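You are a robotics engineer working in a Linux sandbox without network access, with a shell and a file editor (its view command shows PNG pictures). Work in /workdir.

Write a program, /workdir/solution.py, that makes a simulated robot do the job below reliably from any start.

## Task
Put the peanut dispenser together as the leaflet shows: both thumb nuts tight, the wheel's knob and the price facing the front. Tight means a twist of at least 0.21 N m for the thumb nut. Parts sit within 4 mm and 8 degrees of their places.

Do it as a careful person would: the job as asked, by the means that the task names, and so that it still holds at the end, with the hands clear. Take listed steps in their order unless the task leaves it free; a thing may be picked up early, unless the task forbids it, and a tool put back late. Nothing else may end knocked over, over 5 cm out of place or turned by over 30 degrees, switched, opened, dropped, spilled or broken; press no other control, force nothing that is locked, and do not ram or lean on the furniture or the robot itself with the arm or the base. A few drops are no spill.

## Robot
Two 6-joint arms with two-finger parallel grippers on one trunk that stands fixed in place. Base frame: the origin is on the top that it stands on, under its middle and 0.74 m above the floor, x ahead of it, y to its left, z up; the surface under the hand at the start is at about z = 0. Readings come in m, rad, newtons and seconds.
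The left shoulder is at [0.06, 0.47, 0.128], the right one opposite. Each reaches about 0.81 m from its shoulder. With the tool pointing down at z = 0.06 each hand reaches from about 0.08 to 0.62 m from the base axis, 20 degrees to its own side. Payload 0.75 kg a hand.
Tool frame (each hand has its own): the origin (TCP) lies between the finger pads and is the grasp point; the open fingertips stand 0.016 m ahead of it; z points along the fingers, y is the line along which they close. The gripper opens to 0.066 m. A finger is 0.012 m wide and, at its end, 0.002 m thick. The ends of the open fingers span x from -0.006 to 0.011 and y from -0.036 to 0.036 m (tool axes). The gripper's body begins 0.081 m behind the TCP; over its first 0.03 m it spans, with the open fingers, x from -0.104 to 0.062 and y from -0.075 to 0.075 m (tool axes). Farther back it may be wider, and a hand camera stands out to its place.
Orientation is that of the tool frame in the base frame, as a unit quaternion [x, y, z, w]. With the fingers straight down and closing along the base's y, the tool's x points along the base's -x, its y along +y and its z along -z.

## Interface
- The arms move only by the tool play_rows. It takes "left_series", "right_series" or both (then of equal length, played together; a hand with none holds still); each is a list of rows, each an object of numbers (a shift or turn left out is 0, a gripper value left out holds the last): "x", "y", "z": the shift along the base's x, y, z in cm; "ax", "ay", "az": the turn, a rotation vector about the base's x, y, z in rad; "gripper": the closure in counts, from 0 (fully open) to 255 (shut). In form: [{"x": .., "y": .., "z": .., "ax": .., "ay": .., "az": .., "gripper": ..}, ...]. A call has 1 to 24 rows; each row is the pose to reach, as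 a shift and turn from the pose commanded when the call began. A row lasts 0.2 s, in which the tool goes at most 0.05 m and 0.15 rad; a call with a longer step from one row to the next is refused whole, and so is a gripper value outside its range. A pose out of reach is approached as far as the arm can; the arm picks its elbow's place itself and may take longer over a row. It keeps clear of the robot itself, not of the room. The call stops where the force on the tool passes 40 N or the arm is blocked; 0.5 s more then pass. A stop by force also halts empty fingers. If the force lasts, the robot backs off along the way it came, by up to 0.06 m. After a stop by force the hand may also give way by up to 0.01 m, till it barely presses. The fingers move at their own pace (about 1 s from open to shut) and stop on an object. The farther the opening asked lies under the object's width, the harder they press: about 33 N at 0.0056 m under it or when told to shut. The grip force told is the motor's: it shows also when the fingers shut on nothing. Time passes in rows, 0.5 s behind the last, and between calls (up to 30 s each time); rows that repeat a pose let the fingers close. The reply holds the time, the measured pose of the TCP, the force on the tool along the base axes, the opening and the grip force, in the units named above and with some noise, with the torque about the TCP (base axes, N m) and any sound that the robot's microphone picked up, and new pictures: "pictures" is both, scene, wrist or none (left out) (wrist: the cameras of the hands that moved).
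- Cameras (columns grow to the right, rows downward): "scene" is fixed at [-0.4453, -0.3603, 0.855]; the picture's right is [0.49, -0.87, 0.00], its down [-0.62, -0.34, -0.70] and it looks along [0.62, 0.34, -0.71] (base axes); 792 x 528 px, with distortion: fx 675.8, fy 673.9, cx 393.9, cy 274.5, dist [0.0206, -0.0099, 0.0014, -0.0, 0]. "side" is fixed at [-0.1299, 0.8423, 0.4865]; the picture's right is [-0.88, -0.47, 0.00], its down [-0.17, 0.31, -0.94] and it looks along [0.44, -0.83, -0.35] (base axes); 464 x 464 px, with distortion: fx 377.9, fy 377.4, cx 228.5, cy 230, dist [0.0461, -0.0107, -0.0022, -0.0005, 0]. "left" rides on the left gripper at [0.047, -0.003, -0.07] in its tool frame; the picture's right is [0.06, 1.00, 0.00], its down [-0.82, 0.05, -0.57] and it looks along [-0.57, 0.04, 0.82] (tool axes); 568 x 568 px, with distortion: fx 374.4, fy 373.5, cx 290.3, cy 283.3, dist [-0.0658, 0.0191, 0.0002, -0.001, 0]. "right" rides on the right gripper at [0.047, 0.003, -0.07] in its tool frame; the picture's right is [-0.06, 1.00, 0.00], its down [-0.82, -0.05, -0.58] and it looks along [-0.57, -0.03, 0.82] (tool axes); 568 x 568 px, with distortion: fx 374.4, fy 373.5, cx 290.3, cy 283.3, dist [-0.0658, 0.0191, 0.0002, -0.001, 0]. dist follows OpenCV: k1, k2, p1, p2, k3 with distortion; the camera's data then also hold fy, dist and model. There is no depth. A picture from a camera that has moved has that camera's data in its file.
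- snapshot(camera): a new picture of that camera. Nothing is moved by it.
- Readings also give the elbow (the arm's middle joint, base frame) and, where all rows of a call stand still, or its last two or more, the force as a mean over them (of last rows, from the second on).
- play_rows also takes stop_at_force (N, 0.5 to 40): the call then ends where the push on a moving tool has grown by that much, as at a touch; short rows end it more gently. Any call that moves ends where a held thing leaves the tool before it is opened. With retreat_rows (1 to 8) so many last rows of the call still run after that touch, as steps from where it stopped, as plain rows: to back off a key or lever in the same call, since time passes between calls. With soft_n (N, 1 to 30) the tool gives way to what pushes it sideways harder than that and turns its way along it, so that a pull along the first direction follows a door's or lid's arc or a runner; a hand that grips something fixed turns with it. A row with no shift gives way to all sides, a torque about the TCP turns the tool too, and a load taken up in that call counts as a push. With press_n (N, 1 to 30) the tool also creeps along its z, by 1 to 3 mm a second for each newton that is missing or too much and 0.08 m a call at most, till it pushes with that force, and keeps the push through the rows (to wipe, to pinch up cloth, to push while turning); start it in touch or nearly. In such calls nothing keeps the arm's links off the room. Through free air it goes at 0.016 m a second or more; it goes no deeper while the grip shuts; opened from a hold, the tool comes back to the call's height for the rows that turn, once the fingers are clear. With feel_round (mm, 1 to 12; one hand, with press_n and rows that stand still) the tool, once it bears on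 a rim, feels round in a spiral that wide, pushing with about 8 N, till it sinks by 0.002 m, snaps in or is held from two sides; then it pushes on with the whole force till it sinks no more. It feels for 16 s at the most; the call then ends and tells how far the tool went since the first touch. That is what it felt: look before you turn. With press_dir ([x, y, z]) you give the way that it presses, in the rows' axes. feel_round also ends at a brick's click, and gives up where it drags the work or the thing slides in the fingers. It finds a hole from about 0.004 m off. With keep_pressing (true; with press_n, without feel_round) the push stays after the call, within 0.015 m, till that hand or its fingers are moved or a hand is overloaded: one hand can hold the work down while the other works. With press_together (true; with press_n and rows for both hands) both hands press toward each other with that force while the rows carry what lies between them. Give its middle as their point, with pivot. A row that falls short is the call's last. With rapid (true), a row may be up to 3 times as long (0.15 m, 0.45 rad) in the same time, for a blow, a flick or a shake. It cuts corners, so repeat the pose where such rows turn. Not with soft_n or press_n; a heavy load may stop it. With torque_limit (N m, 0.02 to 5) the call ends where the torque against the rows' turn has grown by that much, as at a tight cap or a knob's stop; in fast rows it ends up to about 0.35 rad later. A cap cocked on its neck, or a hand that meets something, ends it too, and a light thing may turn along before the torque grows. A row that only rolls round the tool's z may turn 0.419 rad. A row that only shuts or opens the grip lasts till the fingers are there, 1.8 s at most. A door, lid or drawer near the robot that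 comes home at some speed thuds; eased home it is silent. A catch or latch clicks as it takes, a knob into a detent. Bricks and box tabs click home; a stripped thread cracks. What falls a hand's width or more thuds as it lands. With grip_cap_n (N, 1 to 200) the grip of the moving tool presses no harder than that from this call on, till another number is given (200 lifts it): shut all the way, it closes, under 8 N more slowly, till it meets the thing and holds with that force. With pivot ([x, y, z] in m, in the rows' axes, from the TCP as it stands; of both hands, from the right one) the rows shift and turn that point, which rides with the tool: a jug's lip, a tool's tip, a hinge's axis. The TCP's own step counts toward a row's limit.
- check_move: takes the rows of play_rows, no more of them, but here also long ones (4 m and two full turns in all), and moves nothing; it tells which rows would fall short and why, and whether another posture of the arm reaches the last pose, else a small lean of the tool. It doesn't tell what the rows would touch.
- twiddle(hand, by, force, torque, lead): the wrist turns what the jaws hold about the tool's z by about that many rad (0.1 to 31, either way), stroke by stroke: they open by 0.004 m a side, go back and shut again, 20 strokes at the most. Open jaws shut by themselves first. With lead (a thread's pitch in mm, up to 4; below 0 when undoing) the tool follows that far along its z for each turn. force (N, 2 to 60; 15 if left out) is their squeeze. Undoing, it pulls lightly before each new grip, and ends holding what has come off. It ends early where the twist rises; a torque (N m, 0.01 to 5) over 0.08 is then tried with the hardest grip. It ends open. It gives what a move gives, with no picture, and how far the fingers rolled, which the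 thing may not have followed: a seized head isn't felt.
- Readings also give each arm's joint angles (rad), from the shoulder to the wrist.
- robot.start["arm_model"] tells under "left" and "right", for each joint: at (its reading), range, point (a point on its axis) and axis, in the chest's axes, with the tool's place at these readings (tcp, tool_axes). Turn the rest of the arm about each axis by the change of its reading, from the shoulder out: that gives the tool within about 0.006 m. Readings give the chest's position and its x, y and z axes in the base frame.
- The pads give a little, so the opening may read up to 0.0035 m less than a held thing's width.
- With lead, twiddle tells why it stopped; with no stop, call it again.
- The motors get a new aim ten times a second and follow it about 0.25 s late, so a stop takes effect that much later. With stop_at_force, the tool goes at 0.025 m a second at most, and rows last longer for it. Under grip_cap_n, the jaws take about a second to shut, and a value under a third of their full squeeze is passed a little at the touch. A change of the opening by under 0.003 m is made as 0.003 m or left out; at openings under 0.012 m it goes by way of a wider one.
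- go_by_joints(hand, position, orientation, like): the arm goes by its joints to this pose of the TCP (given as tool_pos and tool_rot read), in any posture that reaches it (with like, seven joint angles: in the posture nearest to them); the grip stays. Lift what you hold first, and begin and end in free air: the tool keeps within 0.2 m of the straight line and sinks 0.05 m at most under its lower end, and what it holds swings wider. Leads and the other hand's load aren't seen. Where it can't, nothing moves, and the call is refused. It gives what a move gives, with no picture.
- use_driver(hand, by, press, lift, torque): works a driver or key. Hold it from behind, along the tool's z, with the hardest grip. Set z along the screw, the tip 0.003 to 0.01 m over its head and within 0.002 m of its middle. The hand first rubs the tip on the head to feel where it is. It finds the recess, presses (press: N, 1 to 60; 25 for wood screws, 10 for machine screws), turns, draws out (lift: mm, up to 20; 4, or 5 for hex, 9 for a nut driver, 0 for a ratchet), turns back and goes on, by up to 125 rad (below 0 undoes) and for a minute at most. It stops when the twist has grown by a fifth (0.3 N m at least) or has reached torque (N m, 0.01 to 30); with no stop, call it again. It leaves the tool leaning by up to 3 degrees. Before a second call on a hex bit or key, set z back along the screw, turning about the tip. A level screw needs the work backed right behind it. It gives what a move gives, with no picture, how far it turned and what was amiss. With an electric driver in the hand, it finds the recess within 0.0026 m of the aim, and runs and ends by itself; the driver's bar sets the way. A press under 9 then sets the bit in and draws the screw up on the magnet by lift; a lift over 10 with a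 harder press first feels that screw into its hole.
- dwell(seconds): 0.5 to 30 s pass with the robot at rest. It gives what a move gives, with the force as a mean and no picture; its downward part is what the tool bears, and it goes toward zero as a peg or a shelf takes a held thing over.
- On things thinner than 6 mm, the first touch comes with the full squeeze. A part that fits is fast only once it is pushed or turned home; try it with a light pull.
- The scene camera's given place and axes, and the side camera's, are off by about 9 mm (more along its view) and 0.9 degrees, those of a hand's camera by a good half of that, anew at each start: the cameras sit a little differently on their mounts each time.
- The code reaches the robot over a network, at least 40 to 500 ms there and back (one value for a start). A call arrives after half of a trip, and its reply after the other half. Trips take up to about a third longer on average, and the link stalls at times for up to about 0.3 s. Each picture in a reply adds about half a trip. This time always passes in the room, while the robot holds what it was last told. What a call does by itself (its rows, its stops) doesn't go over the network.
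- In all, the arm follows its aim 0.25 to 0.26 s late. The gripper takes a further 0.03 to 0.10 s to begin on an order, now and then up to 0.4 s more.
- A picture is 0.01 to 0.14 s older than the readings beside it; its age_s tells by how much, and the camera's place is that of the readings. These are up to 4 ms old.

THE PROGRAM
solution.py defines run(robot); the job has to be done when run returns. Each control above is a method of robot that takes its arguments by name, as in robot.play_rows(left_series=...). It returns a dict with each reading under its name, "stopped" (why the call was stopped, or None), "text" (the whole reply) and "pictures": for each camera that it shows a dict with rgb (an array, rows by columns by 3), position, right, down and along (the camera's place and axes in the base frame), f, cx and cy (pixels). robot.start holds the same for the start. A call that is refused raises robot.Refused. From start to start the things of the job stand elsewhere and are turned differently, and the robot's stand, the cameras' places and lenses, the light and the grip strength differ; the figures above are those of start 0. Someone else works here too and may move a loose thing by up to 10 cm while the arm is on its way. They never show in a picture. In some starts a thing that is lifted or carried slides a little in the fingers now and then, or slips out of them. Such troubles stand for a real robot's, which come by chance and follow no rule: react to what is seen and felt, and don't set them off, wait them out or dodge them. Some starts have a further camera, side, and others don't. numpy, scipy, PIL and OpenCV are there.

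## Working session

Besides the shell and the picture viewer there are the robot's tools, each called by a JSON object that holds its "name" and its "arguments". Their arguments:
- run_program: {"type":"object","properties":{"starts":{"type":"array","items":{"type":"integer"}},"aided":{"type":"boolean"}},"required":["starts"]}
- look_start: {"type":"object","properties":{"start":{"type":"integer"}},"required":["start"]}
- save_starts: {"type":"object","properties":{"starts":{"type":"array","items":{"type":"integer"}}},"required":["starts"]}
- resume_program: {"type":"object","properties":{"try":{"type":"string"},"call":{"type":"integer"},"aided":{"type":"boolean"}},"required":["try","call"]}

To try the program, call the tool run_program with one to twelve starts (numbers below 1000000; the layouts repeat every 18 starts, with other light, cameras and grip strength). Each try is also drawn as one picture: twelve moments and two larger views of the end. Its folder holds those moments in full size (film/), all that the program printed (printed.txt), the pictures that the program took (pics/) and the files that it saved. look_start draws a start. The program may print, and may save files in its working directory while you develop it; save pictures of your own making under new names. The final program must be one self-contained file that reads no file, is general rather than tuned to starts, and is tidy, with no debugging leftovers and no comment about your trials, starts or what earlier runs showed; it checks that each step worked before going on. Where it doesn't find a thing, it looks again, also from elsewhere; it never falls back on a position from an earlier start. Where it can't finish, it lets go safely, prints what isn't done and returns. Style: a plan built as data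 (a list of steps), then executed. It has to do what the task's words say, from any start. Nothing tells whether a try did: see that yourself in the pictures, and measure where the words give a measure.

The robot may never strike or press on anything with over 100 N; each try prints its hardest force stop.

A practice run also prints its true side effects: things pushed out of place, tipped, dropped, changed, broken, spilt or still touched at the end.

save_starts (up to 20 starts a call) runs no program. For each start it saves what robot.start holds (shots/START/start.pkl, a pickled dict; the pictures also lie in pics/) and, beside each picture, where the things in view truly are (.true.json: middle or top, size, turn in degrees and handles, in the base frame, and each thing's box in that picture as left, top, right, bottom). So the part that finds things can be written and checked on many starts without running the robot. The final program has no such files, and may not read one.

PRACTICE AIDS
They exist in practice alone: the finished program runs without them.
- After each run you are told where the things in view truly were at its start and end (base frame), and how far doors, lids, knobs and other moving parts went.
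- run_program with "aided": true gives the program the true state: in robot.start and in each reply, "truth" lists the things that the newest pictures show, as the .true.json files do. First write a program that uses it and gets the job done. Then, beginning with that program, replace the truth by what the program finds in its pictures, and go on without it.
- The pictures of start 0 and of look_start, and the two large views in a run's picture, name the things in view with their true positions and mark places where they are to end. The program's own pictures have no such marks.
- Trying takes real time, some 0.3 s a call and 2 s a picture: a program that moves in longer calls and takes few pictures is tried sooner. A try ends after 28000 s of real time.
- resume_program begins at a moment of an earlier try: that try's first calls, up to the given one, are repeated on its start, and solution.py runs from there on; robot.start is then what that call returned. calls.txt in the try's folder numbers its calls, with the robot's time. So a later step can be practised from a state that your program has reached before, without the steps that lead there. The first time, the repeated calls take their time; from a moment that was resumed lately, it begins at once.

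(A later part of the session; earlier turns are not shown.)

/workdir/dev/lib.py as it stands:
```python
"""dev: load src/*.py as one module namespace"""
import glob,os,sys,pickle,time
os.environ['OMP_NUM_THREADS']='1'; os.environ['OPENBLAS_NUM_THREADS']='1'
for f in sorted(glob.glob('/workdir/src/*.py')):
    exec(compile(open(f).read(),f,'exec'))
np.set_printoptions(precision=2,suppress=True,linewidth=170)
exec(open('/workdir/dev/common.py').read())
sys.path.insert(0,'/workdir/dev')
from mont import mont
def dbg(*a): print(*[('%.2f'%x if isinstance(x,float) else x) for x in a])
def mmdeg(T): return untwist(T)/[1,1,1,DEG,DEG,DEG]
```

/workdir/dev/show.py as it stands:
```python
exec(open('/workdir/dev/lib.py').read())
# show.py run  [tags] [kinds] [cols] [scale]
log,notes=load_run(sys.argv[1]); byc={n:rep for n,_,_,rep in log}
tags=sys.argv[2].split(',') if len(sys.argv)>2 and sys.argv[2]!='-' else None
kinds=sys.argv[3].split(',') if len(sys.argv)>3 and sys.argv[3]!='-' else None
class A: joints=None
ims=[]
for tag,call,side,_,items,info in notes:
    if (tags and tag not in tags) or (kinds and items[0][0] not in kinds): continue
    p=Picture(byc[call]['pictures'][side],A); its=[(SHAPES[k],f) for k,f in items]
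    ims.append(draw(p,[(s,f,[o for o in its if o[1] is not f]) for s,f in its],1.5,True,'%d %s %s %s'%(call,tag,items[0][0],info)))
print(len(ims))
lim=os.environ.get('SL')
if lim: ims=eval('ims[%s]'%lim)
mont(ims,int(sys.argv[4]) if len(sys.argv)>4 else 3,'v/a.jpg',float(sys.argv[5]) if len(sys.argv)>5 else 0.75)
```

```bash
cd /workdir && grep -v -E "poise|  lower" runs/012_start2/dbg.txt | cut -c1-220 | sed -n 18,200p
```

```text
[25 44s]    candidate foot 0.43 [308. -60.] [0.27]
[25 44s]    candidate foot 0.43 [308. -60.] [0.29]
[25 44s] foot view right 0.81 692 [ 0.01 -0.02  0.04  0.01 -0.02 -0.01]
[25 44s] foot view right 0.79 738 [ 1.29 -1.83 -1.36 -0.06 -0.26  0.05]
[25 44s] foot view right 0.77 584 [ 0.48 -2.58 -1.27 -0.39 -0.2  -0.05]
[25 44s] foot view right 0.87 513 [ 0.61 -0.83 -0.6  -0.42 -0.19 -0.17]
[25 44s] foot view right 0.79 553 [-0.86  1.7   1.33 -0.17  0.08 -0.26]
[25 44s]    candidate leaflet 0.44 [588. 148.] [0.72, 0.64, 0.58]
[25 44s]    candidate leaflet 0.35 [ 544. -700.] [0.13]
[25 44s]    candidate leaflet 0.34 [560. 172.] [0.26, 0.25, 0.33]
[25 44s]    candidate leaflet 0.34 [ 608. -700.] [0.19]
[25 44s] found leaflet 0.58 [600.42 153.06 -86.86]
[27 54s] foot view right 0.75 731 [ 1.53 -0.17  0.74 -0.56 -0.31 -0.16]
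[29 58s] foot view right 0.81 731 [-0.88  0.07  0.28 -0.26  0.12 -0.23]
[31 63s] foot view right 0.83 761 [ 0.08 -0.53  1.07 -0.49  0.56 -0.06]
[33 68s] foot view right 0.80 735 [-0.53  0.85  0.36 -0.2   0.43  0.05]
[36 76s] foot view right 0.83 686 [-0.3  -0.41  0.55 -0.29  0.11 -0.06]
[40 88s] foot view left 0.70 719 [ 2.67 -4.8   2.45 -0.72 -0.42  0.34]
[42 92s] foot view left 0.70 743 [-0.32  0.98  0.48  0.38 -0.1  -0.22]
[44 95s] foot view left 0.69 785 [ 0.2   1.32  0.54  0.53 -0.08 -0.01]
[47 103s] foot view left 0.76 767 [-0.38  0.58  0.18  0.21  0.24  0.04]
[50 111s] foot view left 0.71 759 [ 0.13  0.15  0.26  0.13 -0.02 -0.02]
[50 111s] foot [288.09 -78.96] -90.05 errors [-0.19 -0.05 -0.39  0.71 -1.08 -0.62  0.1   0.69  1.06 -0.04  0.96  0.07 -0.25  0.54  0.25 -0.17 -0.46  0.07 -0.03  1.13 -1.39  0.13 -0.16  0.48 -0.21 -0.32  0.08  0.14
 -0.3  -0.42  0.9   0.09  0.3  -0.19  0.07]
[50 111s]    candidate board 0.81 [240. 200.] [0.66, 0.6, 0.64]
[50 111s]    candidate board 0.81 [240. 200.] [0.6, 0.54, 0.61]
[50 111s]    candidate board 0.57 [236. 236.] [0.37, 0.36, 0.4]
[50 111s]    candidate board 0.57 [236. 236.] [0.33, 0.32, 0.38]
[50 111s]    candidate board 0.56 [240. 164.] [0.35, 0.33, 0.32]
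[50 111s]    candidate board 0.56 [240. 164.] [0.35, 0.34, 0.36]
[50 111s]    candidate board 0.47 [204. 200.] [0.36, 0.31, 0.3]
[50 111s]    candidate board 0.47 [204. 200.] [0.31, 0.27, 0.33]
[50 111s] found board 0.69 [237.59 199.91 -86.15]
[50 111s]    candidate bridge 0.61 [ 476. -676.] [0.3]
[50 111s]    candidate bridge 0.49 [ 440. -676.] [0.32]
[50 111s]    candidate bridge 0.46 [216. 196.] [0.77, 0.68, 0.81]
[50 111s]    candidate bridge 0.44 [ 512. -676.] [0.29]
[50 111s] found bridge 0.66 [215.12 198.81  93.85]
[50 111s]    candidate plate 0.84 [284. 204.] [0.94, 0.93, 0.85]
[50 111s] found plate 0.88 [284.31 201.92  93.55]
[50 111s]    candidate case 0.59 [ 564. -408.] [0.74, 0.7]
[50 111s]    candidate case 0.57 [ 576. -648.] [0.24]
[50 111s]    candidate case 0.47 [ 560. -372.] [0.34, 0.37, 0.36]
[50 111s]    candidate case 0.47 [ 568. -612.] [0.27]
[50 111s] found case 0.67 [ 564.5  -410.08   85.04]
[50 111s]    candidate leaflet 0.43 [592. 148.] [0.72, 0.61, 0.59]
[50 111s]    candidate leaflet 0.35 [560. 164.] [0.25, 0.2, 0.29]
[50 111s]    candidate leaflet 0.34 [ 548. -700.] [0.13]
[50 111s]    candidate leaflet 0.33 [ 304. -556.] [0.1]
[50 111s] found leaflet 0.57 [598.87 152.39 -86.47]
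[50 111s]    candidate lid 0.84 [ 220. -528.] [0.9, 0.84]
[50 111s] found lid 0.86 [ 219.24 -526.63   74.07]
[50 111s]    candidate housing 0.51 [ 168. -352.] [0.78, 0.84, 0.68]
[50 111s]    candidate housing 0.51 [ 168. -352.] [0.7, 0.76, 0.59]
[50 111s] found housing 0.68 [ 165.52 -349.12   19.97]
[50 111s]    candidate dish 0.91 [380. 136.] [0.79, 0.78, 0.8]
[50 111s]    candidate dish 0.56 [ 404. -584.] [0.29, 0.36]
[50 111s]    candidate dish 0.51 [ 488. -700.] [0.34]
[50 111s] found dish 0.83 [381.46 136.84  62.  ]
[50 111s]    candidate spout 0.79 [ 500. -168.] [0.78, 0.86, 0.75]
[50 111s]    candidate spout 0.50 [ 396. -556.] [0.31, 0.26]
[50 111s] found spout 0.79 [ 503.33 -169.53   71.65]
[50 111s]    candidate hopper 0.71 [-100.  248.] [0.42, 0.08, 0.18]
[50 111s]    candidate hopper 0.65 [-100.  292.] [0.4, 0.1, 0.23]
[50 111s]    candidate hopper 0.62 [ 348. -404.] [0.8, 0.59, 0.57]
[50 111s]    candidate hopper 0.58 [-100.  -72.] [0.11, 0.1]
[50 111s] found hopper 0.64 [ 346.97 -400.68  112.15]
[50 111s]    candidate wheel 0.58 [ 284. -272.] [0.76, 0.74, 0.6]
[50 111s]    candidate wheel 0.40 [ 188. -212.] [0.21, 0.25, 0.3]
[50 111s]    candidate wheel 0.36 [684. -60.] [0.19, 0.0, 0.0]
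[50 111s]    candidate wheel 0.33 [ 184. -256.] [0.2, 0.22, 0.36]
[50 111s] found wheel 0.66 [ 281.64 -268.08 -104.23]
[50 111s]    candidate cup 0.76 [ 184. -228.] [0.71, 0.67, 0.7]
[50 111s]    candidate cup 0.58 [208. 500.] [0.23, 0.51, 0.3]
[50 111s]    candidate cup 0.50 [ 268. -700.] [0.14, 0.1]
[50 111s]    candidate cup 0.47 [ 336. -700.] [0.25, 0.09]
[50 111s] found cup 0.71 [ 184.89 -228.88    2.32]
[50 111s]    candidate nut 0.50 [188. -92.] [0.83, 0.87, 0.83]
[50 111s] found nut 0.73 [186.91 -91.5    0.15]
[50 111s]    candidate nut 0.31 [108.  -4.] [0.86, 0.85, 0.75]
[50 111s] found nut 0.65 [105.47  -6.68   3.56]
[50 111s] plate {-1: [], 1: [np.float64(0.6033057851239669), np.float64(0.5409836065573771), np.float64(0.6060606060606061)]}
[50 111s] CHECKPOINT 0 call 50 real 116s cpu 21s
[50 111s] STEP dish left tilt 10.00 1.60
[53 132s] take dish 0.86 [ 0.7   0.38  0.7  -0.36  0.07  0.28]
[62 146s] gripped 57.20 32.80 [ 0.06  0.66 -1.77  0.08 -0.02  0.1 ]
[67 156s] in hand [-0.19  0.07 -0.05 -0.09 -0.13  0.09] [0.02 0.03 0.05 0.16 0.08 0.04]
[67 156s] group 0.84 250 [-0.05  0.24  0.39 -0.06  0.32  0.08] [0.1  0.03 0.05]
[67 156s] aim dish 0.73 745 0.84
[76 168s] in hand [ 0.    0.   -0.01  0.01 -0.02 -0.  ] [0.02 0.03 0.05 0.17 0.08 0.04]
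[76 168s] group 0.84 256 [-0.03  0.11  0.42 -0.06  0.21  0.12] [0.09 0.04 0.06]
[76 168s] aim dish 0.73 745 0.84
[109 215s] ATTEMPT dish 0 4.82
[115 222s] in hand [ 0.01 -0.   -0.01 -0.04 -0.04 -0.03] [0.02 0.03 0.05 0.16 0.08 0.04]
[115 222s] group 0.84 265 [ 0.09 -0.16  0.31 -0.17  0.22  0.14] [0.08 0.04 0.06]
[115 222s] aim dish 0.72 744 0.84
[152 275s] ATTEMPT dish 1 3.94
[155 278s] in hand [-0.09  0.   -0.06  0.04  1.28 -0.02] [0.03 0.03 0.05 0.17 0.08 0.04]
[155 278s] group 0.84 257 [ 0.13  0.16  0.53 -0.09  0.25  0.22] [0.09 0.04 0.06]
[155 278s] aim dish 0.72 743 0.84
[172 302s] ATTEMPT dish 2 0.06
[173 302s] in hand [-0.02  0.01 -0.   -0.05  0.25 -0.01] [0.03 0.03 0.05 0.16 0.08 0.04]
[173 302s] group 0.83 273 [ 0.03  0.15  0.41 -0.16  0.13  0.11] [0.03 0.05 0.08]
[173 302s] aim dish 0.74 743 0.83
[179 312s] placed dish 0.82 [ 1.1   0.93 -0.05  0.32 -0.27  0.03]
[179 312s] CHECKPOINT 1 call 179 real 330s cpu 23s
[179 312s] STEP cup right tilt 0.00 0.00
[184 324s] take cup 0.67 [-1.38  2.15  0.39  0.11 -0.01  1.29]
[193 338s] gripped 43.20 33.00 [-0.63  0.27 -0.12 -0.25 -0.14  0.48]
[200 351s] in hand [ 0.18  0.06 -0.76 -0.54 -0.24 -0.12] [0.06 0.06 0.07 0.12 0.09 0.43]
[200 351s] group 0.78 692 [ 0.2  -0.34  0.55 -0.13  0.27  0.16] [0.05 0.03 0.08]
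[200 351s] aim cup 0.66 163 0.78
[206 359s] in hand [-0.01  0.02 -0.15  0.27  0.17  0.35] [0.06 0.06 0.06 0.12 0.08 0.44]
[206 359s] group 0.78 793 [ 0.16 -0.27  0.32 -0.18  0.18  0.15] [0.04 0.03 0.07]
[206 359s] aim cup 0.74 163 0.78
[216 373s] ATTEMPT cup 0 0.47
[217 373s] in hand [-0.04 -0.    0.14  0.11 -0.39  0.32] [0.06 0.06 0.06 0.12 0.08 0.45]
[217 373s] group 0.67 769 [-0.31 -0.41  0.53 -0.16  0.09  0.26] [0.04 0.03 0.05]
[217 373s] aim cup 0.76 163 0.67
[223 382s] placed cup 0.72 [-0.04  0.46  0.73 -0.27 -0.23  0.58]
[223 382s] CHECKPOINT 2 call 223 real 398s cpu 25s
[223 382s] STEP bridge left tilt 30.00 1.00
[226 392s] take bridge 0.76 [-1.29 -0.03  0.56 -0.21 -0.11  0.1 ]
[236 407s] gripped 58.70 32.80 [ 0.54  0.43 -0.25  0.07 -0.04  0.25]
[241 416s] in hand [ 0.67  0.05 -0.1   0.13  0.29  0.01] [0.03 0.02 0.07 0.21 0.14 0.03]
[241 416s] group 0.70 540 [-0.58  0.46  0.31  0.17 -0.2   0.05] [0.06 0.07 0.16]
[241 416s] aim bridge 0.67 516 0.70
[246 422s] in hand [ 0.05  0.02  0.15  0.01 -0.37 -0.01] [0.03 0.02 0.07 0.21 0.13 0.03]
[246 422s] group 0.73 534 [-0.71  0.46  0.17  0.25 -0.14  0.15] [0.07 0.06 0.15]
[246 422s] aim bridge 0.66 517 0.73
[259 440s] ATTEMPT bridge 0 0.01
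[260 440s] in hand [-0.04 -0.01  0.05 -0.07  0.11 -0.  ] [0.03 0.02 0.07 0.21 0.13 0.03]
[260 440s] group 0.68 500 [-0.47  0.29  0.63 -0.01  0.01  0.13] [0.06 0.04 0.1 ]
[260 440s] aim bridge 0.65 517 0.68
[266 449s] placed bridge 0.71 [-0.94 -0.09 -0.47 -1.14  0.04  0.7 ]
[266 449s] CHECKPOINT 3 call 266 real 458s cpu 26s
[266 449s] STEP left nut right tilt 0.00 0.90
[269 461s] take nut 0.75 [-0.56  0.05  0.12  0.06 -0.1   1.38]
[277 474s] gripped 28.80 32.90 [-0.01  0.5  -0.32  0.11 -0.23  0.49]
[284 492s] in hand [-0.08  0.08 -0.66 -0.37 -0.21  0.1 ] [0.13 0.08 0.17 0.37 0.32 0.57]
[284 492s] group 0.71 514 [-0.38 -0.22 -0.4  -0.3   0.48  0.05] [0.09 0.05 0.21]
[284 492s] aim nut 0.63 75 0.71
[289 498s] in hand [ 0.06 -0.09 -0.18  0.1   0.52 -0.02] [0.13 0.09 0.17 0.37 0.33 0.57]
[289 498s] group 0.68 466 [ 0.03 -0.3  -0.73 -0.28  0.53 -0.01] [0.09 0.05 0.23]
[289 498s] aim nut 0.63 73 0.68
[320 542s] ATTEMPT left nut 0 12.82
[325 547s] in hand [ 0.01  0.   -0.02  0.12 -0.29 -0.02] [0.13 0.09 0.17 0.37 0.32 0.57]
[325 547s] group 0.68 469 [-0.15 -0.13 -0.44 -0.22  0.52  0.11] [0.09 0.05 0.22]
[325 547s] aim nut 0.62 75 0.68
[358 593s] ATTEMPT left nut 1 12.46
[362 597s] in hand [ 0.02  0.05 -0.02  0.   -0.03  0.04] [0.13 0.08 0.17 0.37 0.32 0.57]
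[362 597s] group 0.67 469 [ 0.25  0.15 -0.6  -0.18  0.49  0.04] [0.09 0.05 0.22]
[362 597s] aim nut 0.63 75 0.67
[396 645s] ATTEMPT left nut 2 7.92
[397 645s] in hand [ 0.03  0.03  0.14 -0.01 -0.26  0.02] [0.13 0.08 0.17 0.37 0.32 0.57]
[397 645s] group 0.68 879 [ 0.34 -0.47 -0.36 -0.33  0.3   0.11] [0.08 0.05 0.2 ]
[397 645s] aim nut 0.63 76 0.68
[402 653s] stroke nut 0.62 [-0.62  0.03  8.1 ] 7.92
[404 660s]       roll -0.01 27.00 [-0.22  1.01 -1.32] [0.13, -0.03, 0.05] [0.6, 0.4, 3.7]
[405 666s]       roll 2.92 27.00 [-0.2   0.67 -1.78] [0.25, -0.03, 0.08] [-5.3, -10.4, 0.1]
[415 687s] stroke nut 0.64 [-0.45  0.23  6.44] 6.75
[417 694s]       roll -0.01 28.80 [ 0.05  1.64 -0.94] [0.21, -0.28, 0.01] [0.8, 4.1, -4.1]
[418 700s]       roll 2.92 28.80 [-0.77 -0.42 -1.53] [0.04, -0.01, 0.07] [-0.5, 0.2, -4.1]
[428 720s] stroke nut 0.63 [-0.83 -0.31  5.16] 5.59
[430 728s]       roll -0.01 27.00 [-0.48  0.38  1.86] [-0.05, 0.0, 0.06] [1.9, 5.7, -2.2]
[431 734s]       roll 2.92 27.00 [-0.56  0.73  1.48] [-0.13, -0.01, 0.07] [-1.2, -1.5, -5.3]
[438 751s] stroke nut 0.58 [-0.88 -0.04  4.47] 4.42
[440 758s]       roll -0.01 28.80 [-0.6   0.88  1.14] [-0.26, 0.06, 0.07] [3.3, 5.8, -3.8]
[441 764s]       roll 2.92 28.80 [-0.68  0.17  0.69] [-0.08, 0.1, 0.06] [2.6, 3.7, -0.9]
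[453 788s] stroke nut 0.61 [-0.84  0.02  3.49] 3.26
[455 795s]       roll -0.01 27.00 [-0.64  0.2   0.64] [0.04, 0.04, 0.04] [-1.6, -1.8, 5.3]
[456 801s]       roll 2.92 27.00 [-0.41  0.81  0.12] [0.2, 0.25, 0.01] [-4.4, -9.2, 0.9]
[463 818s] stroke nut 0.67 [-1.01  0.01  1.99] 2.10
[465 826s]       roll -0.01 28.80 [-1.36  1.11  1.09] [0.28, -0.23, 0.05] [0.8, 2.3, -3.7]
[466 831s]       roll 2.92 28.80 [-1.9  -0.53  0.52] [0.29, -0.04, 0.03] [-2.5, -4.2, -6.3]
[473 848s] stroke nut 0.64 [-2.52 -0.25  0.93] 0.93
[475 856s]     the right arm stopped: stopped in row 21 (right hand): the torque grew by the amount asked; the commanded pose is now the measured one 6 2.46 [0.2, -0.2, -0.13] ['chest position: [-0.0002, -0.0001, 0.1278]
[476 857s]       more -0.44 -0.47 [-2.07 -1.47 -1.9 ] 27.00 [-0.13, 0.28, 0.08] []
[477 858s]       more -0.41 -0.47 [-2.07 -1.37 -1.9 ] 27.00 [-0.13, 0.3, 0.38] []
[478 860s]       more -0.38 -0.44 [-2.07 -1.38 -1.92] 27.00 [0.08, 0.15, 0.48] []
[479 861s]       more -0.35 -0.42 [-2.18 -1.48 -1.92] 27.00 [-0.11, 0.28, 0.44] []
[480 862s]       more -0.32 -0.39 [-2.18 -1.46 -1.91] 27.00 [-0.08, 0.23, 0.49] []
[481 864s]       more -0.29 -0.36 [-2.26 -1.5  -1.85] 27.00 [-0.05, 0.09, 0.57] []
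```

```bash
cd /workdir && grep -v -E "poise|  lower|in hand|group|aim |candidate" runs/012_start2/dbg.txt | cut -c1-170 | awk '/right nut/{f=1} f' | head -70
```

```text
[488 873s] STEP right nut right tilt 0.00 0.50
[490 877s] take nut 0.78 [ 0.54  0.19  1.54  0.38  0.06 -0.75]
[501 894s] gripped 28.80 33.00 [-0.25  0.53  0.03  0.05  0.18  0.58]
[524 928s] ATTEMPT right nut 0 6.87
[537 952s] stroke nut 0.65 [-0.58 -0.98  7.14] 6.87
[539 959s]       roll -0.01 27.00 [-0.65 -0.61  0.31] [-0.21, 0.11, 0.1] [-3.7, -4.8, 2.1]
[540 965s]       roll 2.92 27.00 [0.25 0.88 0.03] [0.02, 0.27, 0.04] [-3.9, -4.0, -0.1]
[549 985s] stroke nut 0.67 [-0.69 -0.7   5.94] 5.71
[551 994s]       roll -0.01 28.80 [-0.75 -0.69  2.49] [-0.1, 0.27, 0.04] [0.6, -1.4, -0.9]
[552 1000s]       roll 2.91 27.40 [1.5  2.41 2.43] [-0.1, -0.13, 0.09] [1.2, 1.6, -3.1]
[558 1015s] stroke nut 0.66 [-1.07 -1.21  5.03] 4.55
[560 1024s]       roll -0.01 28.80 [-0.77 -0.57 -2.18] [0.14, 0.18, 0.06] [-1.5, -3.8, 4.0]
[561 1029s]       roll 2.92 28.80 [-0.09 -0.08 -3.05] [0.15, 0.0, 0.06] [-1.0, -0.1, 2.3]
[567 1045s] stroke nut 0.64 [-0.72 -1.15  3.85] 3.38
[569 1053s]       roll -0.01 27.00 [-0.54 -0.46 -1.49] [-0.21, 0.17, 0.05] [5.1, 6.5, -0.1]
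[570 1059s]       roll 2.92 27.00 [-0.09 -0.59 -1.8 ] [-0.18, 0.32, 0.01] [4.6, 7.0, -0.5]
[575 1073s] stroke nut 0.66 [-1.07 -1.14  2.59] 2.22
[577 1083s]       roll -0.01 28.80 [-0.88 -0.96  1.55] [0.06, -0.09, 0.1] [-4.1, -4.0, -0.4]
[578 1089s]       roll 2.92 28.80 [-0.29  0.14  1.07] [-0.08, 0.41, 0.04] [0.3, 0.7, 0.8]
[588 1109s] stroke nut 0.63 [-0.92 -1.31  1.46] 1.06
[590 1117s]       roll -0.01 27.00 [-1.23 -1.21  1.77] [-0.07, 0.1, 0.05] [-1.6, -3.3, 0.2]
[591 1123s]       roll 2.91 27.00 [-0.09  0.43  1.34] [-0.13, -0.03, 0.09] [-1.4, -3.3, -3.2]
[596 1137s] stroke nut 0.61 [-0.98 -1.23  0.77] -0.11
[598 1146s]       roll -0.01 28.80 [-0.92 -0.54 -1.67] [0.12, 0.1, 0.06] [-1.2, -2.5, 3.1]
[599 1149s]     the right arm stopped: stopped in row 10 (right hand): the torque grew by the amount asked; the commanded pose is now the measured one 6 4.02 [-0.01, -0.1
[600 1151s]       more 1.12 1.09 [-3.12  0.22 -2.1 ] 26.60 [0.11, 0.14, 0.05] []
[601 1152s]       more 1.15 1.09 [-3.12  0.2  -2.12] 26.60 [0.16, 0.12, 0.23] []
[602 1153s]       more 1.18 1.12 [-3.22  0.2  -2.02] 26.60 [0.11, 0.03, 0.26] []
[603 1155s]       more 1.21 1.15 [-3.23  0.28 -2.04] 26.60 [0.11, 0.02, 0.3] []
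[604 1156s]       more 1.24 1.18 [-3.42  0.39 -2.04] 27.00 [0.35, -0.05, 0.35] []
[605 1157s]       more 1.27 1.21 [-3.53  0.39 -2.04] 27.00 [0.32, -0.08, 0.34] []
[606 1159s]       more 1.30 1.24 [-3.62  0.39 -1.85] 27.00 [0.23, -0.03, 0.4] []
[607 1160s]       more 1.33 1.26 [-3.61  0.48 -1.85] 27.00 [-0.14, 0.25, 0.37] []
[608 1162s]       more 1.36 1.29 [-3.81  0.59 -1.75] 27.00 [0.25, -0.01, 0.5] []
[609 1163s]       more 1.39 1.32 [-4.02  0.77 -1.78] 27.00 [0.14, -0.04, 0.46] []
[610 1164s]       more 1.42 1.36 [-4.22  1.17 -2.08] 27.00 [-0.2, 0.26, 0.37] []
[611 1166s]       more 1.45 1.39 [-4.52  1.37 -1.98] 27.40 [0.26, -0.12, 0.44] []
[612 1167s]       more 1.48 1.42 [-4.82  1.57 -1.88] 27.40 [0.11, -0.01, 0.39] []
[613 1168s]       more 1.51 1.45 [-5.02  1.78 -1.88] 27.40 [0.08, -0.04, 0.41] []
[618 1176s] anchor [ 0.08 -3.76  0.55 -0.45 -1.21  2.01] time_s: 1175.7
[620 1178s] placed nut 0.80 [ 1.2  -0.32 -0.16  0.21 -0.64  1.31]
[620 1178s] CHECKPOINT 5 call 620 real 1183s cpu 31s
[620 1178s] STEP spout right tilt 0.00 0.41
[622 1184s] take spout 0.65 [ 0.62  1.17 -1.65  0.13  0.32  0.31]
[640 1210s] gripped 54.70 32.60 [-0.73 -1.01  0.38  0.22 -0.09 -0.06]
[672 1255s] ATTEMPT spout 0 -0.20
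[679 1263s] placed spout 0.71 [ 1.39 -1.74 -0.84 -0.18 -0.09 -0.03]
[679 1263s] CHECKPOINT 6 call 679 real 1258s cpu 33s
[679 1263s] STEP housing right tilt 0.00 0.00
[681 1267s] take housing 0.76 [ 0.47  1.01 -0.62 -0.03  0.18  0.09]
[682 1269s] Traceback (most recent call last):
  File "solution.py", line 1475, in run
    checkpoint(job,k); job.do(PLAN[k])
                       ~~~~~~^^^^^^^^^
  File "solution.py", line 1365, in do
    self.take(thing, grasp)
    ~~~~~~~~~^^^^^^^^^^^^^^
  File "solution.py", line 1256, in take
    ~~~~~~~~~^^^^^^^^^^^^^^^^^^^^^^^^^^^^^^^^^^^^^^^^^^^^^
    self.nudge(steps)
    ~~~~~~~~~~^^^^^^^
  File "solution.py", line 636, in nudge
    self.play([taut, taut + ways * np.maximum(abs(steps), 0.0012)], 0.4, rest=1)
    ~~~~~~~~~^^^^^^^^^^^^^^^^^^^^^^^^^^^^^^^^^^^^^^^^^^^^^^^^^^^^^^^^^^^^^^^^^^^
  File "solution.py", line 617, in play
    raise Stop(f"the {self.side} arm stopped: {self.reply['stopped'] or notes[0]}")
<run_path>.Stop: the right arm stopped: right hand out of reach, approached as far as the arm can: row 4 (row 4: the arm would meet the robot's body; short by 0.007 m and
```

```bash
cd /workdir && grep -E "STEP|ATTEMPT|more|stopped|placed|Error|Stop" runs/012_start3/dbg.txt | cut -c1-150; tail -45 runs/012_start3/dbg.txt | grep -v File | cut -c1-170
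```

```text
[50 101s] STEP dish right tilt 10.00 0.73
[94 185s] ATTEMPT dish 0 -0.01
[101 192s] placed dish 0.86 [ 0.5  -0.69 -0.06  0.35 -0.06  0.08]
[101 192s] STEP cup right tilt 0.00 0.00
[156 264s] ATTEMPT cup 0 0.15
[163 271s] placed cup 0.75 [-1.45  0.85  0.67 -0.23 -0.16  0.43]
[163 271s] STEP bridge left tilt 20.00 1.11
[218 347s] ATTEMPT bridge 0 -0.59
[225 355s] placed bridge 0.74 [ 0.2   0.41 -0.57  0.01 -0.01  0.15]
[225 355s] STEP left nut right tilt 0.00 0.72
[258 406s] ATTEMPT left nut 0 6.43
[404 775s] placed nut 0.23 [-1.49  0.91  0.14 -2.6  -0.77  0.05]
[404 775s] STEP right nut right tilt 0.00 0.50
[438 824s] ATTEMPT right nut 0 4.21
[557 1163s] placed nut 0.11 [-0.47  0.33 -1.36  0.22 -0.42  0.69]
[557 1163s] STEP spout right tilt 0.00 0.41
    raise Stop(f"the {self.side} arm stopped: {self.reply['stopped'] or notes[0]}")
<run_path>.Stop: the right arm stopped: stopped in row 3 (right hand): the force on the tool passed its limit at 40 N (the readings are from after the
[569 1182s]       lower 0.96 [ 0.24 -0.04] [0.   9.02 0.   0.   0.   0.  ] [-2.9, -1.2, 1.0]
[570 1184s]       lower 0.46 [0.34 0.05] [0.  2.6 0.  0.  0.  0. ] [-1.4, -1.3, 1.9]
[571 1185s] gripped 54.70 32.90 [-0.18 -0.34  0.47 -0.33  0.21 -0.55]
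[578 1201s] in hand [-0.73 -0.03 -0.19 -0.19 -0.46 -0.27] [0.06 0.06 0.07 0.13 0.09 0.07]
[578 1201s] group 0.15 724 [ 0.54  1.27  0.91  0.06 -0.09  0.03] [0.08 0.11 0.22]
[578 1201s] aim spout 0.59 711 0.15
[578 1201s]       poise [ 1.4   0.   14.94  0.32] 12.62 [  3.09  -8.03  54.43   0.   -80.9    0.  ] [ -0.59 -14.43 -11.38   1.1    0.08   3.21] [3.07 6.46 9.66 4.42 4.43 
[579 1202s]       poise [0.46 0.   0.05 0.32] -1.40 [ 0.   -3.19  0.    0.    0.    0.  ] [ -0.05 -18.76  -7.69   1.1   -3.95   3.21] [ 3.44  9.35 12.12  4.42  7.11  3.71
[580 1202s] in hand [-0.07 -0.02  5.04  0.29  0.    0.31] [0.07 0.07 0.08 0.14 0.1  0.07]
[580 1202s] group 0.15 674 [ 0.61 -0.44  0.81  0.09 -0.09 -0.18] [0.1  0.09 0.18]
[580 1202s] aim spout 0.61 760 0.15
[580 1202s]       poise [ 0.3  -0.    0.09  0.15] -4.44 [  0.   -10.06   0.     0.     0.     0.  ] [ -0.05 -18.76  -7.69   1.1   -3.95   3.21] [ 3.44  9.35 12.12  4.42  
[581 1204s]       poise [-0.63  0.    0.77  0.1 ] -3.15 [-0.   -8.81  0.    0.    0.    0.  ] [ -0.05 -20.39  -7.69   1.1   -3.95   3.21] [ 3.44 10.44 12.12  4.42  7.11  
[582 1205s]       poise [-0.65  0.   -0.43  0.1 ] -2.13 [-0.   -3.65 -0.    0.    0.    0.  ] [ -0.05 -23.22  -7.69   1.1   -3.95   3.21] [ 3.44 12.32 12.12  4.42  7.11  
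[583 1206s]       poise [-0.89  0.   -0.    0.08] 1.38 [-1.96  3.12 -0.    0.    0.    0.  ] [ -0.05 -21.36  -7.69   1.1   -3.95   3.21] [ 3.44 11.08 12.12  4.42  7.11  3
[584 1207s]       poise [-0.48  0.   -0.21  0.1 ] 2.49 [-0.    6.08 -0.    0.    0.    0.  ] [ -0.85 -21.36  -7.69   1.1   -3.95   3.21] [ 3.97 11.08 12.12  4.42  7.11  3
[585 1209s]       poise [-0.16  0.   -0.03  0.05] 0.98 [-0.    2.29 -0.    0.    0.    0.  ] [ -0.85 -19.36  -7.69   1.1   -3.95   3.21] [ 3.97 12.42 12.12  4.42  7.11  3
[586 1210s]       lower 21.07 [-0.4  -0.65] [-0.    7.62  0.    0.    0.    0.  ] [-0.6, 1.2, 3.7]
[587 1211s]       lower 17.38 [1.22 2.65] [0.   6.48 1.97 0.   0.   0.  ] [1.3, 1.8, 7.3]
[588 1212s]       lower 17.46 [-1.07 -0.99] [  0.    15.42 -11.42   0.     0.     0.  ] [-5.4, -8.5, -1.8]
[589 1213s]       lower 17.36 [-1.06 -1.09] [0.94 8.04 4.13 0.   0.   0.  ] [4.4, 5.4, 14.2]
[590 1215s]       lower 17.37 [-1.03 -1.17] [ 0.   10.84  4.42  0.    0.    0.  ] [4.8, 7.2, 15.0]
[590 1215s]       poise [ 0.3   0.   13.7   0.09] 17.87 [  0.     7.97  48.69   0.   -56.47   0.  ] [ -0.85 -19.36  -7.69   1.1   -3.95   3.21] [ 3.97 12.42 12.12  4.42  
[591 1216s]       poise [0.13 0.   2.42 0.33] 17.00 [ 0.   32.    8.59  0.    0.    0.  ] [-0.85 -2.79  4.66  1.1  -8.43  3.21] [ 3.97 23.47 15.    4.42 10.1   3.71]
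[592 1217s]       poise [-0.34  0.    4.07  0.31] 16.20 [-0.   26.25 14.46  0.    0.    0.  ] [-0.85 28.13 11.09  1.1  -8.43  3.21] [ 3.97 24.   15.    4.42 10.1   3.71]
[593 1218s] Traceback (most recent call last):
    checkpoint(job,k); job.do(PLAN[k])
                       ~~~~~~^^^^^^^^^
    self.insert(step, grasp)
    ~~~~~~~~~~~^^^^^^^^^^^^^
    arm.poise(raised(goal, step.snug - 0.5), point, step.play / 3.5, 4, span)
    ~~~~~~~~~^^^^^^^^^^^^^^^^^^^^^^^^^^^^^^^^^^^^^^^^^^^^^^^^^^^^^^^^^^^^^^^^
    self.nudge(steps)
    ~~~~~~~~~~^^^^^^^
    self.play([taut, taut + ways * np.maximum(abs(steps), 0.0012)], 0.4, rest=1)
    ~~~~~~~~~^^^^^^^^^^^^^^^^^^^^^^^^^^^^^^^^^^^^^^^^^^^^^^^^^^^^^^^^^^^^^^^^^^^
    raise Stop(f"the {self.side} arm stopped: {self.reply['stopped'] or notes[0]}")
<run_path>.Stop: the right arm stopped: stopped in row 3 (right hand): the force on the tool passed its limit at 40 N (the readings are from after the stop); the commande
```

```bash
cd /workdir && grep -v -E "poise|  lower|in hand|candidate" runs/012_start3/dbg.txt | cut -c1-150 | awk '/STEP left nut/{f=1} f' | head -60; cat runs/012_start3/printed.txt | tail -20; ls runs/012_start3 runs/012_start3/film
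```

```text
[225 355s] STEP left nut right tilt 0.00 0.72
[229 367s] take nut 0.74 [-0.14  0.31 -0.88 -0.15 -0.25 -0.09]
[238 379s] gripped 27.90 33.00 [ 0.31 -0.69 -0.56  0.1  -0.35  0.27]
[243 388s] group 0.66 763 [ 0.52 -0.15 -0.42  0.01  0.4   0.08] [0.09 0.08 0.12]
[243 388s] aim nut 0.55 70 0.66
[246 391s] group 0.66 754 [ 0.72 -0.05  0.1   0.05  0.28  0.06] [0.08 0.08 0.1 ]
[246 391s] aim nut 0.58 70 0.66
[258 406s] ATTEMPT left nut 0 6.43
[259 406s] group 0.65 742 [ 0.5  -0.15 -0.34 -0.01  0.32 -0.03] [0.08 0.08 0.09]
[259 406s] aim nut 0.64 68 0.65
[271 427s] stroke nut 0.61 [-0.12  0.59  7.34] 6.43
[273 434s]       roll -0.01 26.90 [-0.73  0.8   4.82] [0.32, -0.12, -0.02] [-1.6, -1.8, -4.0]
[274 439s]       roll 2.92 26.90 [-0.27  1.03  5.22] [0.19, -0.18, 0.02] [1.8, 4.1, -2.8]
[280 454s] stroke nut 0.60 [0.   0.48 7.26] 5.27
[282 461s]       roll -0.01 28.90 [-0.27  0.6   0.02] [-0.14, 0.13, 0.12] [4.4, 5.9, 5.1]
[283 466s]       roll 2.92 28.90 [ 0.03  0.99 -0.52] [0.03, 0.02, 0.05] [-1.5, -4.7, 1.0]
[295 488s] stroke nut 0.59 [-0.05  0.43  5.99] 4.10
[297 495s]       roll -0.01 26.90 [ 0.55  2.32 -2.16] [0.3, 0.19, 0.03] [1.3, 1.6, 0.5]
[298 500s]       roll 2.92 26.90 [-0.19 -0.75 -2.72] [0.06, 0.12, 0.04] [-0.6, -1.2, 3.1]
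[304 514s] stroke nut 0.55 [0.05 0.41 4.75] 2.94
[306 522s]       roll -0.01 28.90 [-1.57  1.27 -1.47] [-0.04, 0.29, 0.05] [7.9, 12.7, 0.5]
[307 527s]       roll 2.92 28.90 [-2.53 -0.62 -1.89] [0.34, 0.06, 0.02] [1.1, 1.6, 0.2]
[313 541s] stroke nut 0.60 [-2.49  0.01  3.41] 1.77
[315 548s]       roll -0.01 26.90 [-3.03 -0.7  -0.92] [-0.1, 0.1, 0.08] [-0.7, 1.0, 5.9]
[316 554s]       roll 2.93 26.90 [-2.1   1.35 -1.14] [-0.1, 0.45, 0.05] [0.4, 1.0, 4.7]
[322 568s] stroke nut 0.24 [-0.   -0.06  3.86] 0.61
[324 575s]       roll -0.01 28.90 [-3.1  -0.32 -2.69] [-0.14, 0.26, 0.09] [0.3, 2.4, 3.4]
[325 580s]       roll 2.92 28.60 [-2.16  0.92 -3.31] [-0.24, 0.22, 0.04] [1.5, 4.1, 4.6]
[332 596s] stroke nut 0.20 [-0.24  0.04  1.47] -0.55
[334 603s]       roll 0.00 0.00 [-4.41  0.27 -3.69] [0.17, -0.07, -0.02] [-4.3, -5.8, -0.5]
[335 608s]       roll 2.93 0.00 [-2.89  0.89 -6.41] [0.03, -0.13, 0.01] [-0.5, -1.0, -0.2]
[342 625s] stroke nut 0.20 [ 0.9  -0.42  3.85] -1.72
[344 632s]       roll -0.01 0.00 [-1.2  -1.84 -2.28] [-0.16, 0.04, 0.03] [-1.2, -3.1, 0.2]
[345 637s]       roll 2.92 0.00 [-1.19 -0.91 -3.63] [0.16, -0.16, -0.01] [-3.2, -6.4, -1.5]
[357 659s] stroke nut 0.19 [ 0.26  1.46 -1.3 ] -2.88
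[359 667s]       roll -0.01 0.00 [0.09 2.39 1.85] [0.16, -0.14, -0.03] [-4.3, -9.3, -2.6]
[360 672s]       roll 2.92 0.00 [0.51 2.89 1.33] [0.19, -0.19, -0.01] [-5.3, -9.9, -2.7]
[372 694s] stroke nut 0.17 [ 0.21  0.64 -0.9 ] -4.05
[374 701s]       roll -0.00 0.00 [-0.35 -1.65 -4.49] [-0.23, 0.05, 0.05] [0.0, -0.7, 1.2]
[375 706s]       roll 2.93 0.00 [ 0.49 -1.78 -7.7 ] [0.09, -0.14, -0.02] [-3.6, -5.7, -2.3]
[384 725s] stroke nut 0.20 [0.84 0.53 2.05] -5.21
[386 733s]       roll -0.00 0.00 [-1.25 -0.67  4.37] [-0.14, -0.08, 0.03] [2.6, 5.4, -0.9]
[387 738s]       roll 2.92 0.00 [-0.72  0.81  6.21] [-0.22, 0.05, 0.04] [5.7, 10.9, 2.4]
[395 755s] stroke nut 0.21 [ 0.31 -0.24 -0.3 ] -6.38
[397 762s]       roll -0.00 0.00 [-1.74  0.4  -1.9 ] [0.01, -0.06, 0.02] [-4.0, -7.8, -1.3]
[398 767s]       roll 2.93 0.00 [-1.72  1.84 -3.15] [0.17, -0.17, 0.01] [-3.0, -4.0, -0.9]
[404 775s] placed nut 0.23 [-1.49  0.91  0.14 -2.6  -0.77  0.05]
[404 775s] CHECKPOINT 4 call 404 real 776s cpu 27s
[404 775s] STEP right nut right tilt 0.00 0.50
[407 782s] take nut 0.72 [-0.08 -0.14 -0.96  0.15 -0.22 -0.95]
[418 797s] gripped 27.90 33.40 [ 0.33 -0.3  -0.58 -0.01 -0.24  0.05]
[424 808s] group 0.09 544 [ 0.17 -1.27 -0.9   0.2   0.05 -0.13] [0.14 0.12 0.27]
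[424 808s] aim nut 0.60 72 0.09
[427 810s] group 0.09 549 [-0.38  0.27 -0.44 -0.13 -0.   -0.04] [0.12 0.12 0.25]
[427 810s] aim nut 0.58 72 0.09
[438 824s] ATTEMPT right nut 0 4.21
[439 824s] group 0.08 584 [ 0.12 -0.45 -0.   -0.03  0.09 -0.18] [0.1  0.11 0.22]
[439 824s] aim nut 0.63 72 0.08
[445 837s] stroke nut 0.09 [0.5  0.43 4.69] 4.21
[447 844s]       roll -0.01 0.00 [-1.59  0.09 -1.19] [-0.13, 0.01, 0.04] [-2.0, -2.0, 0.2]
FAILED Stop('the right arm stopped: stopped in row 3 (right hand): the force on the tool passed its limit at 40 N (the readings are from after the stop); the commanded pose is now the measured one')
runs/012_start3:
calls.txt
ck0.pkl
ck1.pkl
ck2.pkl
ck3.pkl
ck4.pkl
ck5.pkl
dbg.txt
film
film.png
log.pkl
moves.pkl
pics
printed.txt
solution.py

runs/012_start3/film:
00_0s.png
01_48s.png
02_92s.png
03_150s.png
04_209s.png
05_287s.png
06_395s.png
07_554s.png
08_767s.png
09_899s.png
10_1061s.png
11_1218s.png
```

```bash
cd /workdir && rm -f v/a.jpg; python dev/show.py runs/012_start3 aim,placed,stroke nut,spout 4 0.5 >/dev/null; SL=2:5 python - <<'E'
import os,subprocess
E
SL='::3' python dev/show.py runs/012_start3 aim,placed,stroke nut,spout 4 0.55
```

```text
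34
```

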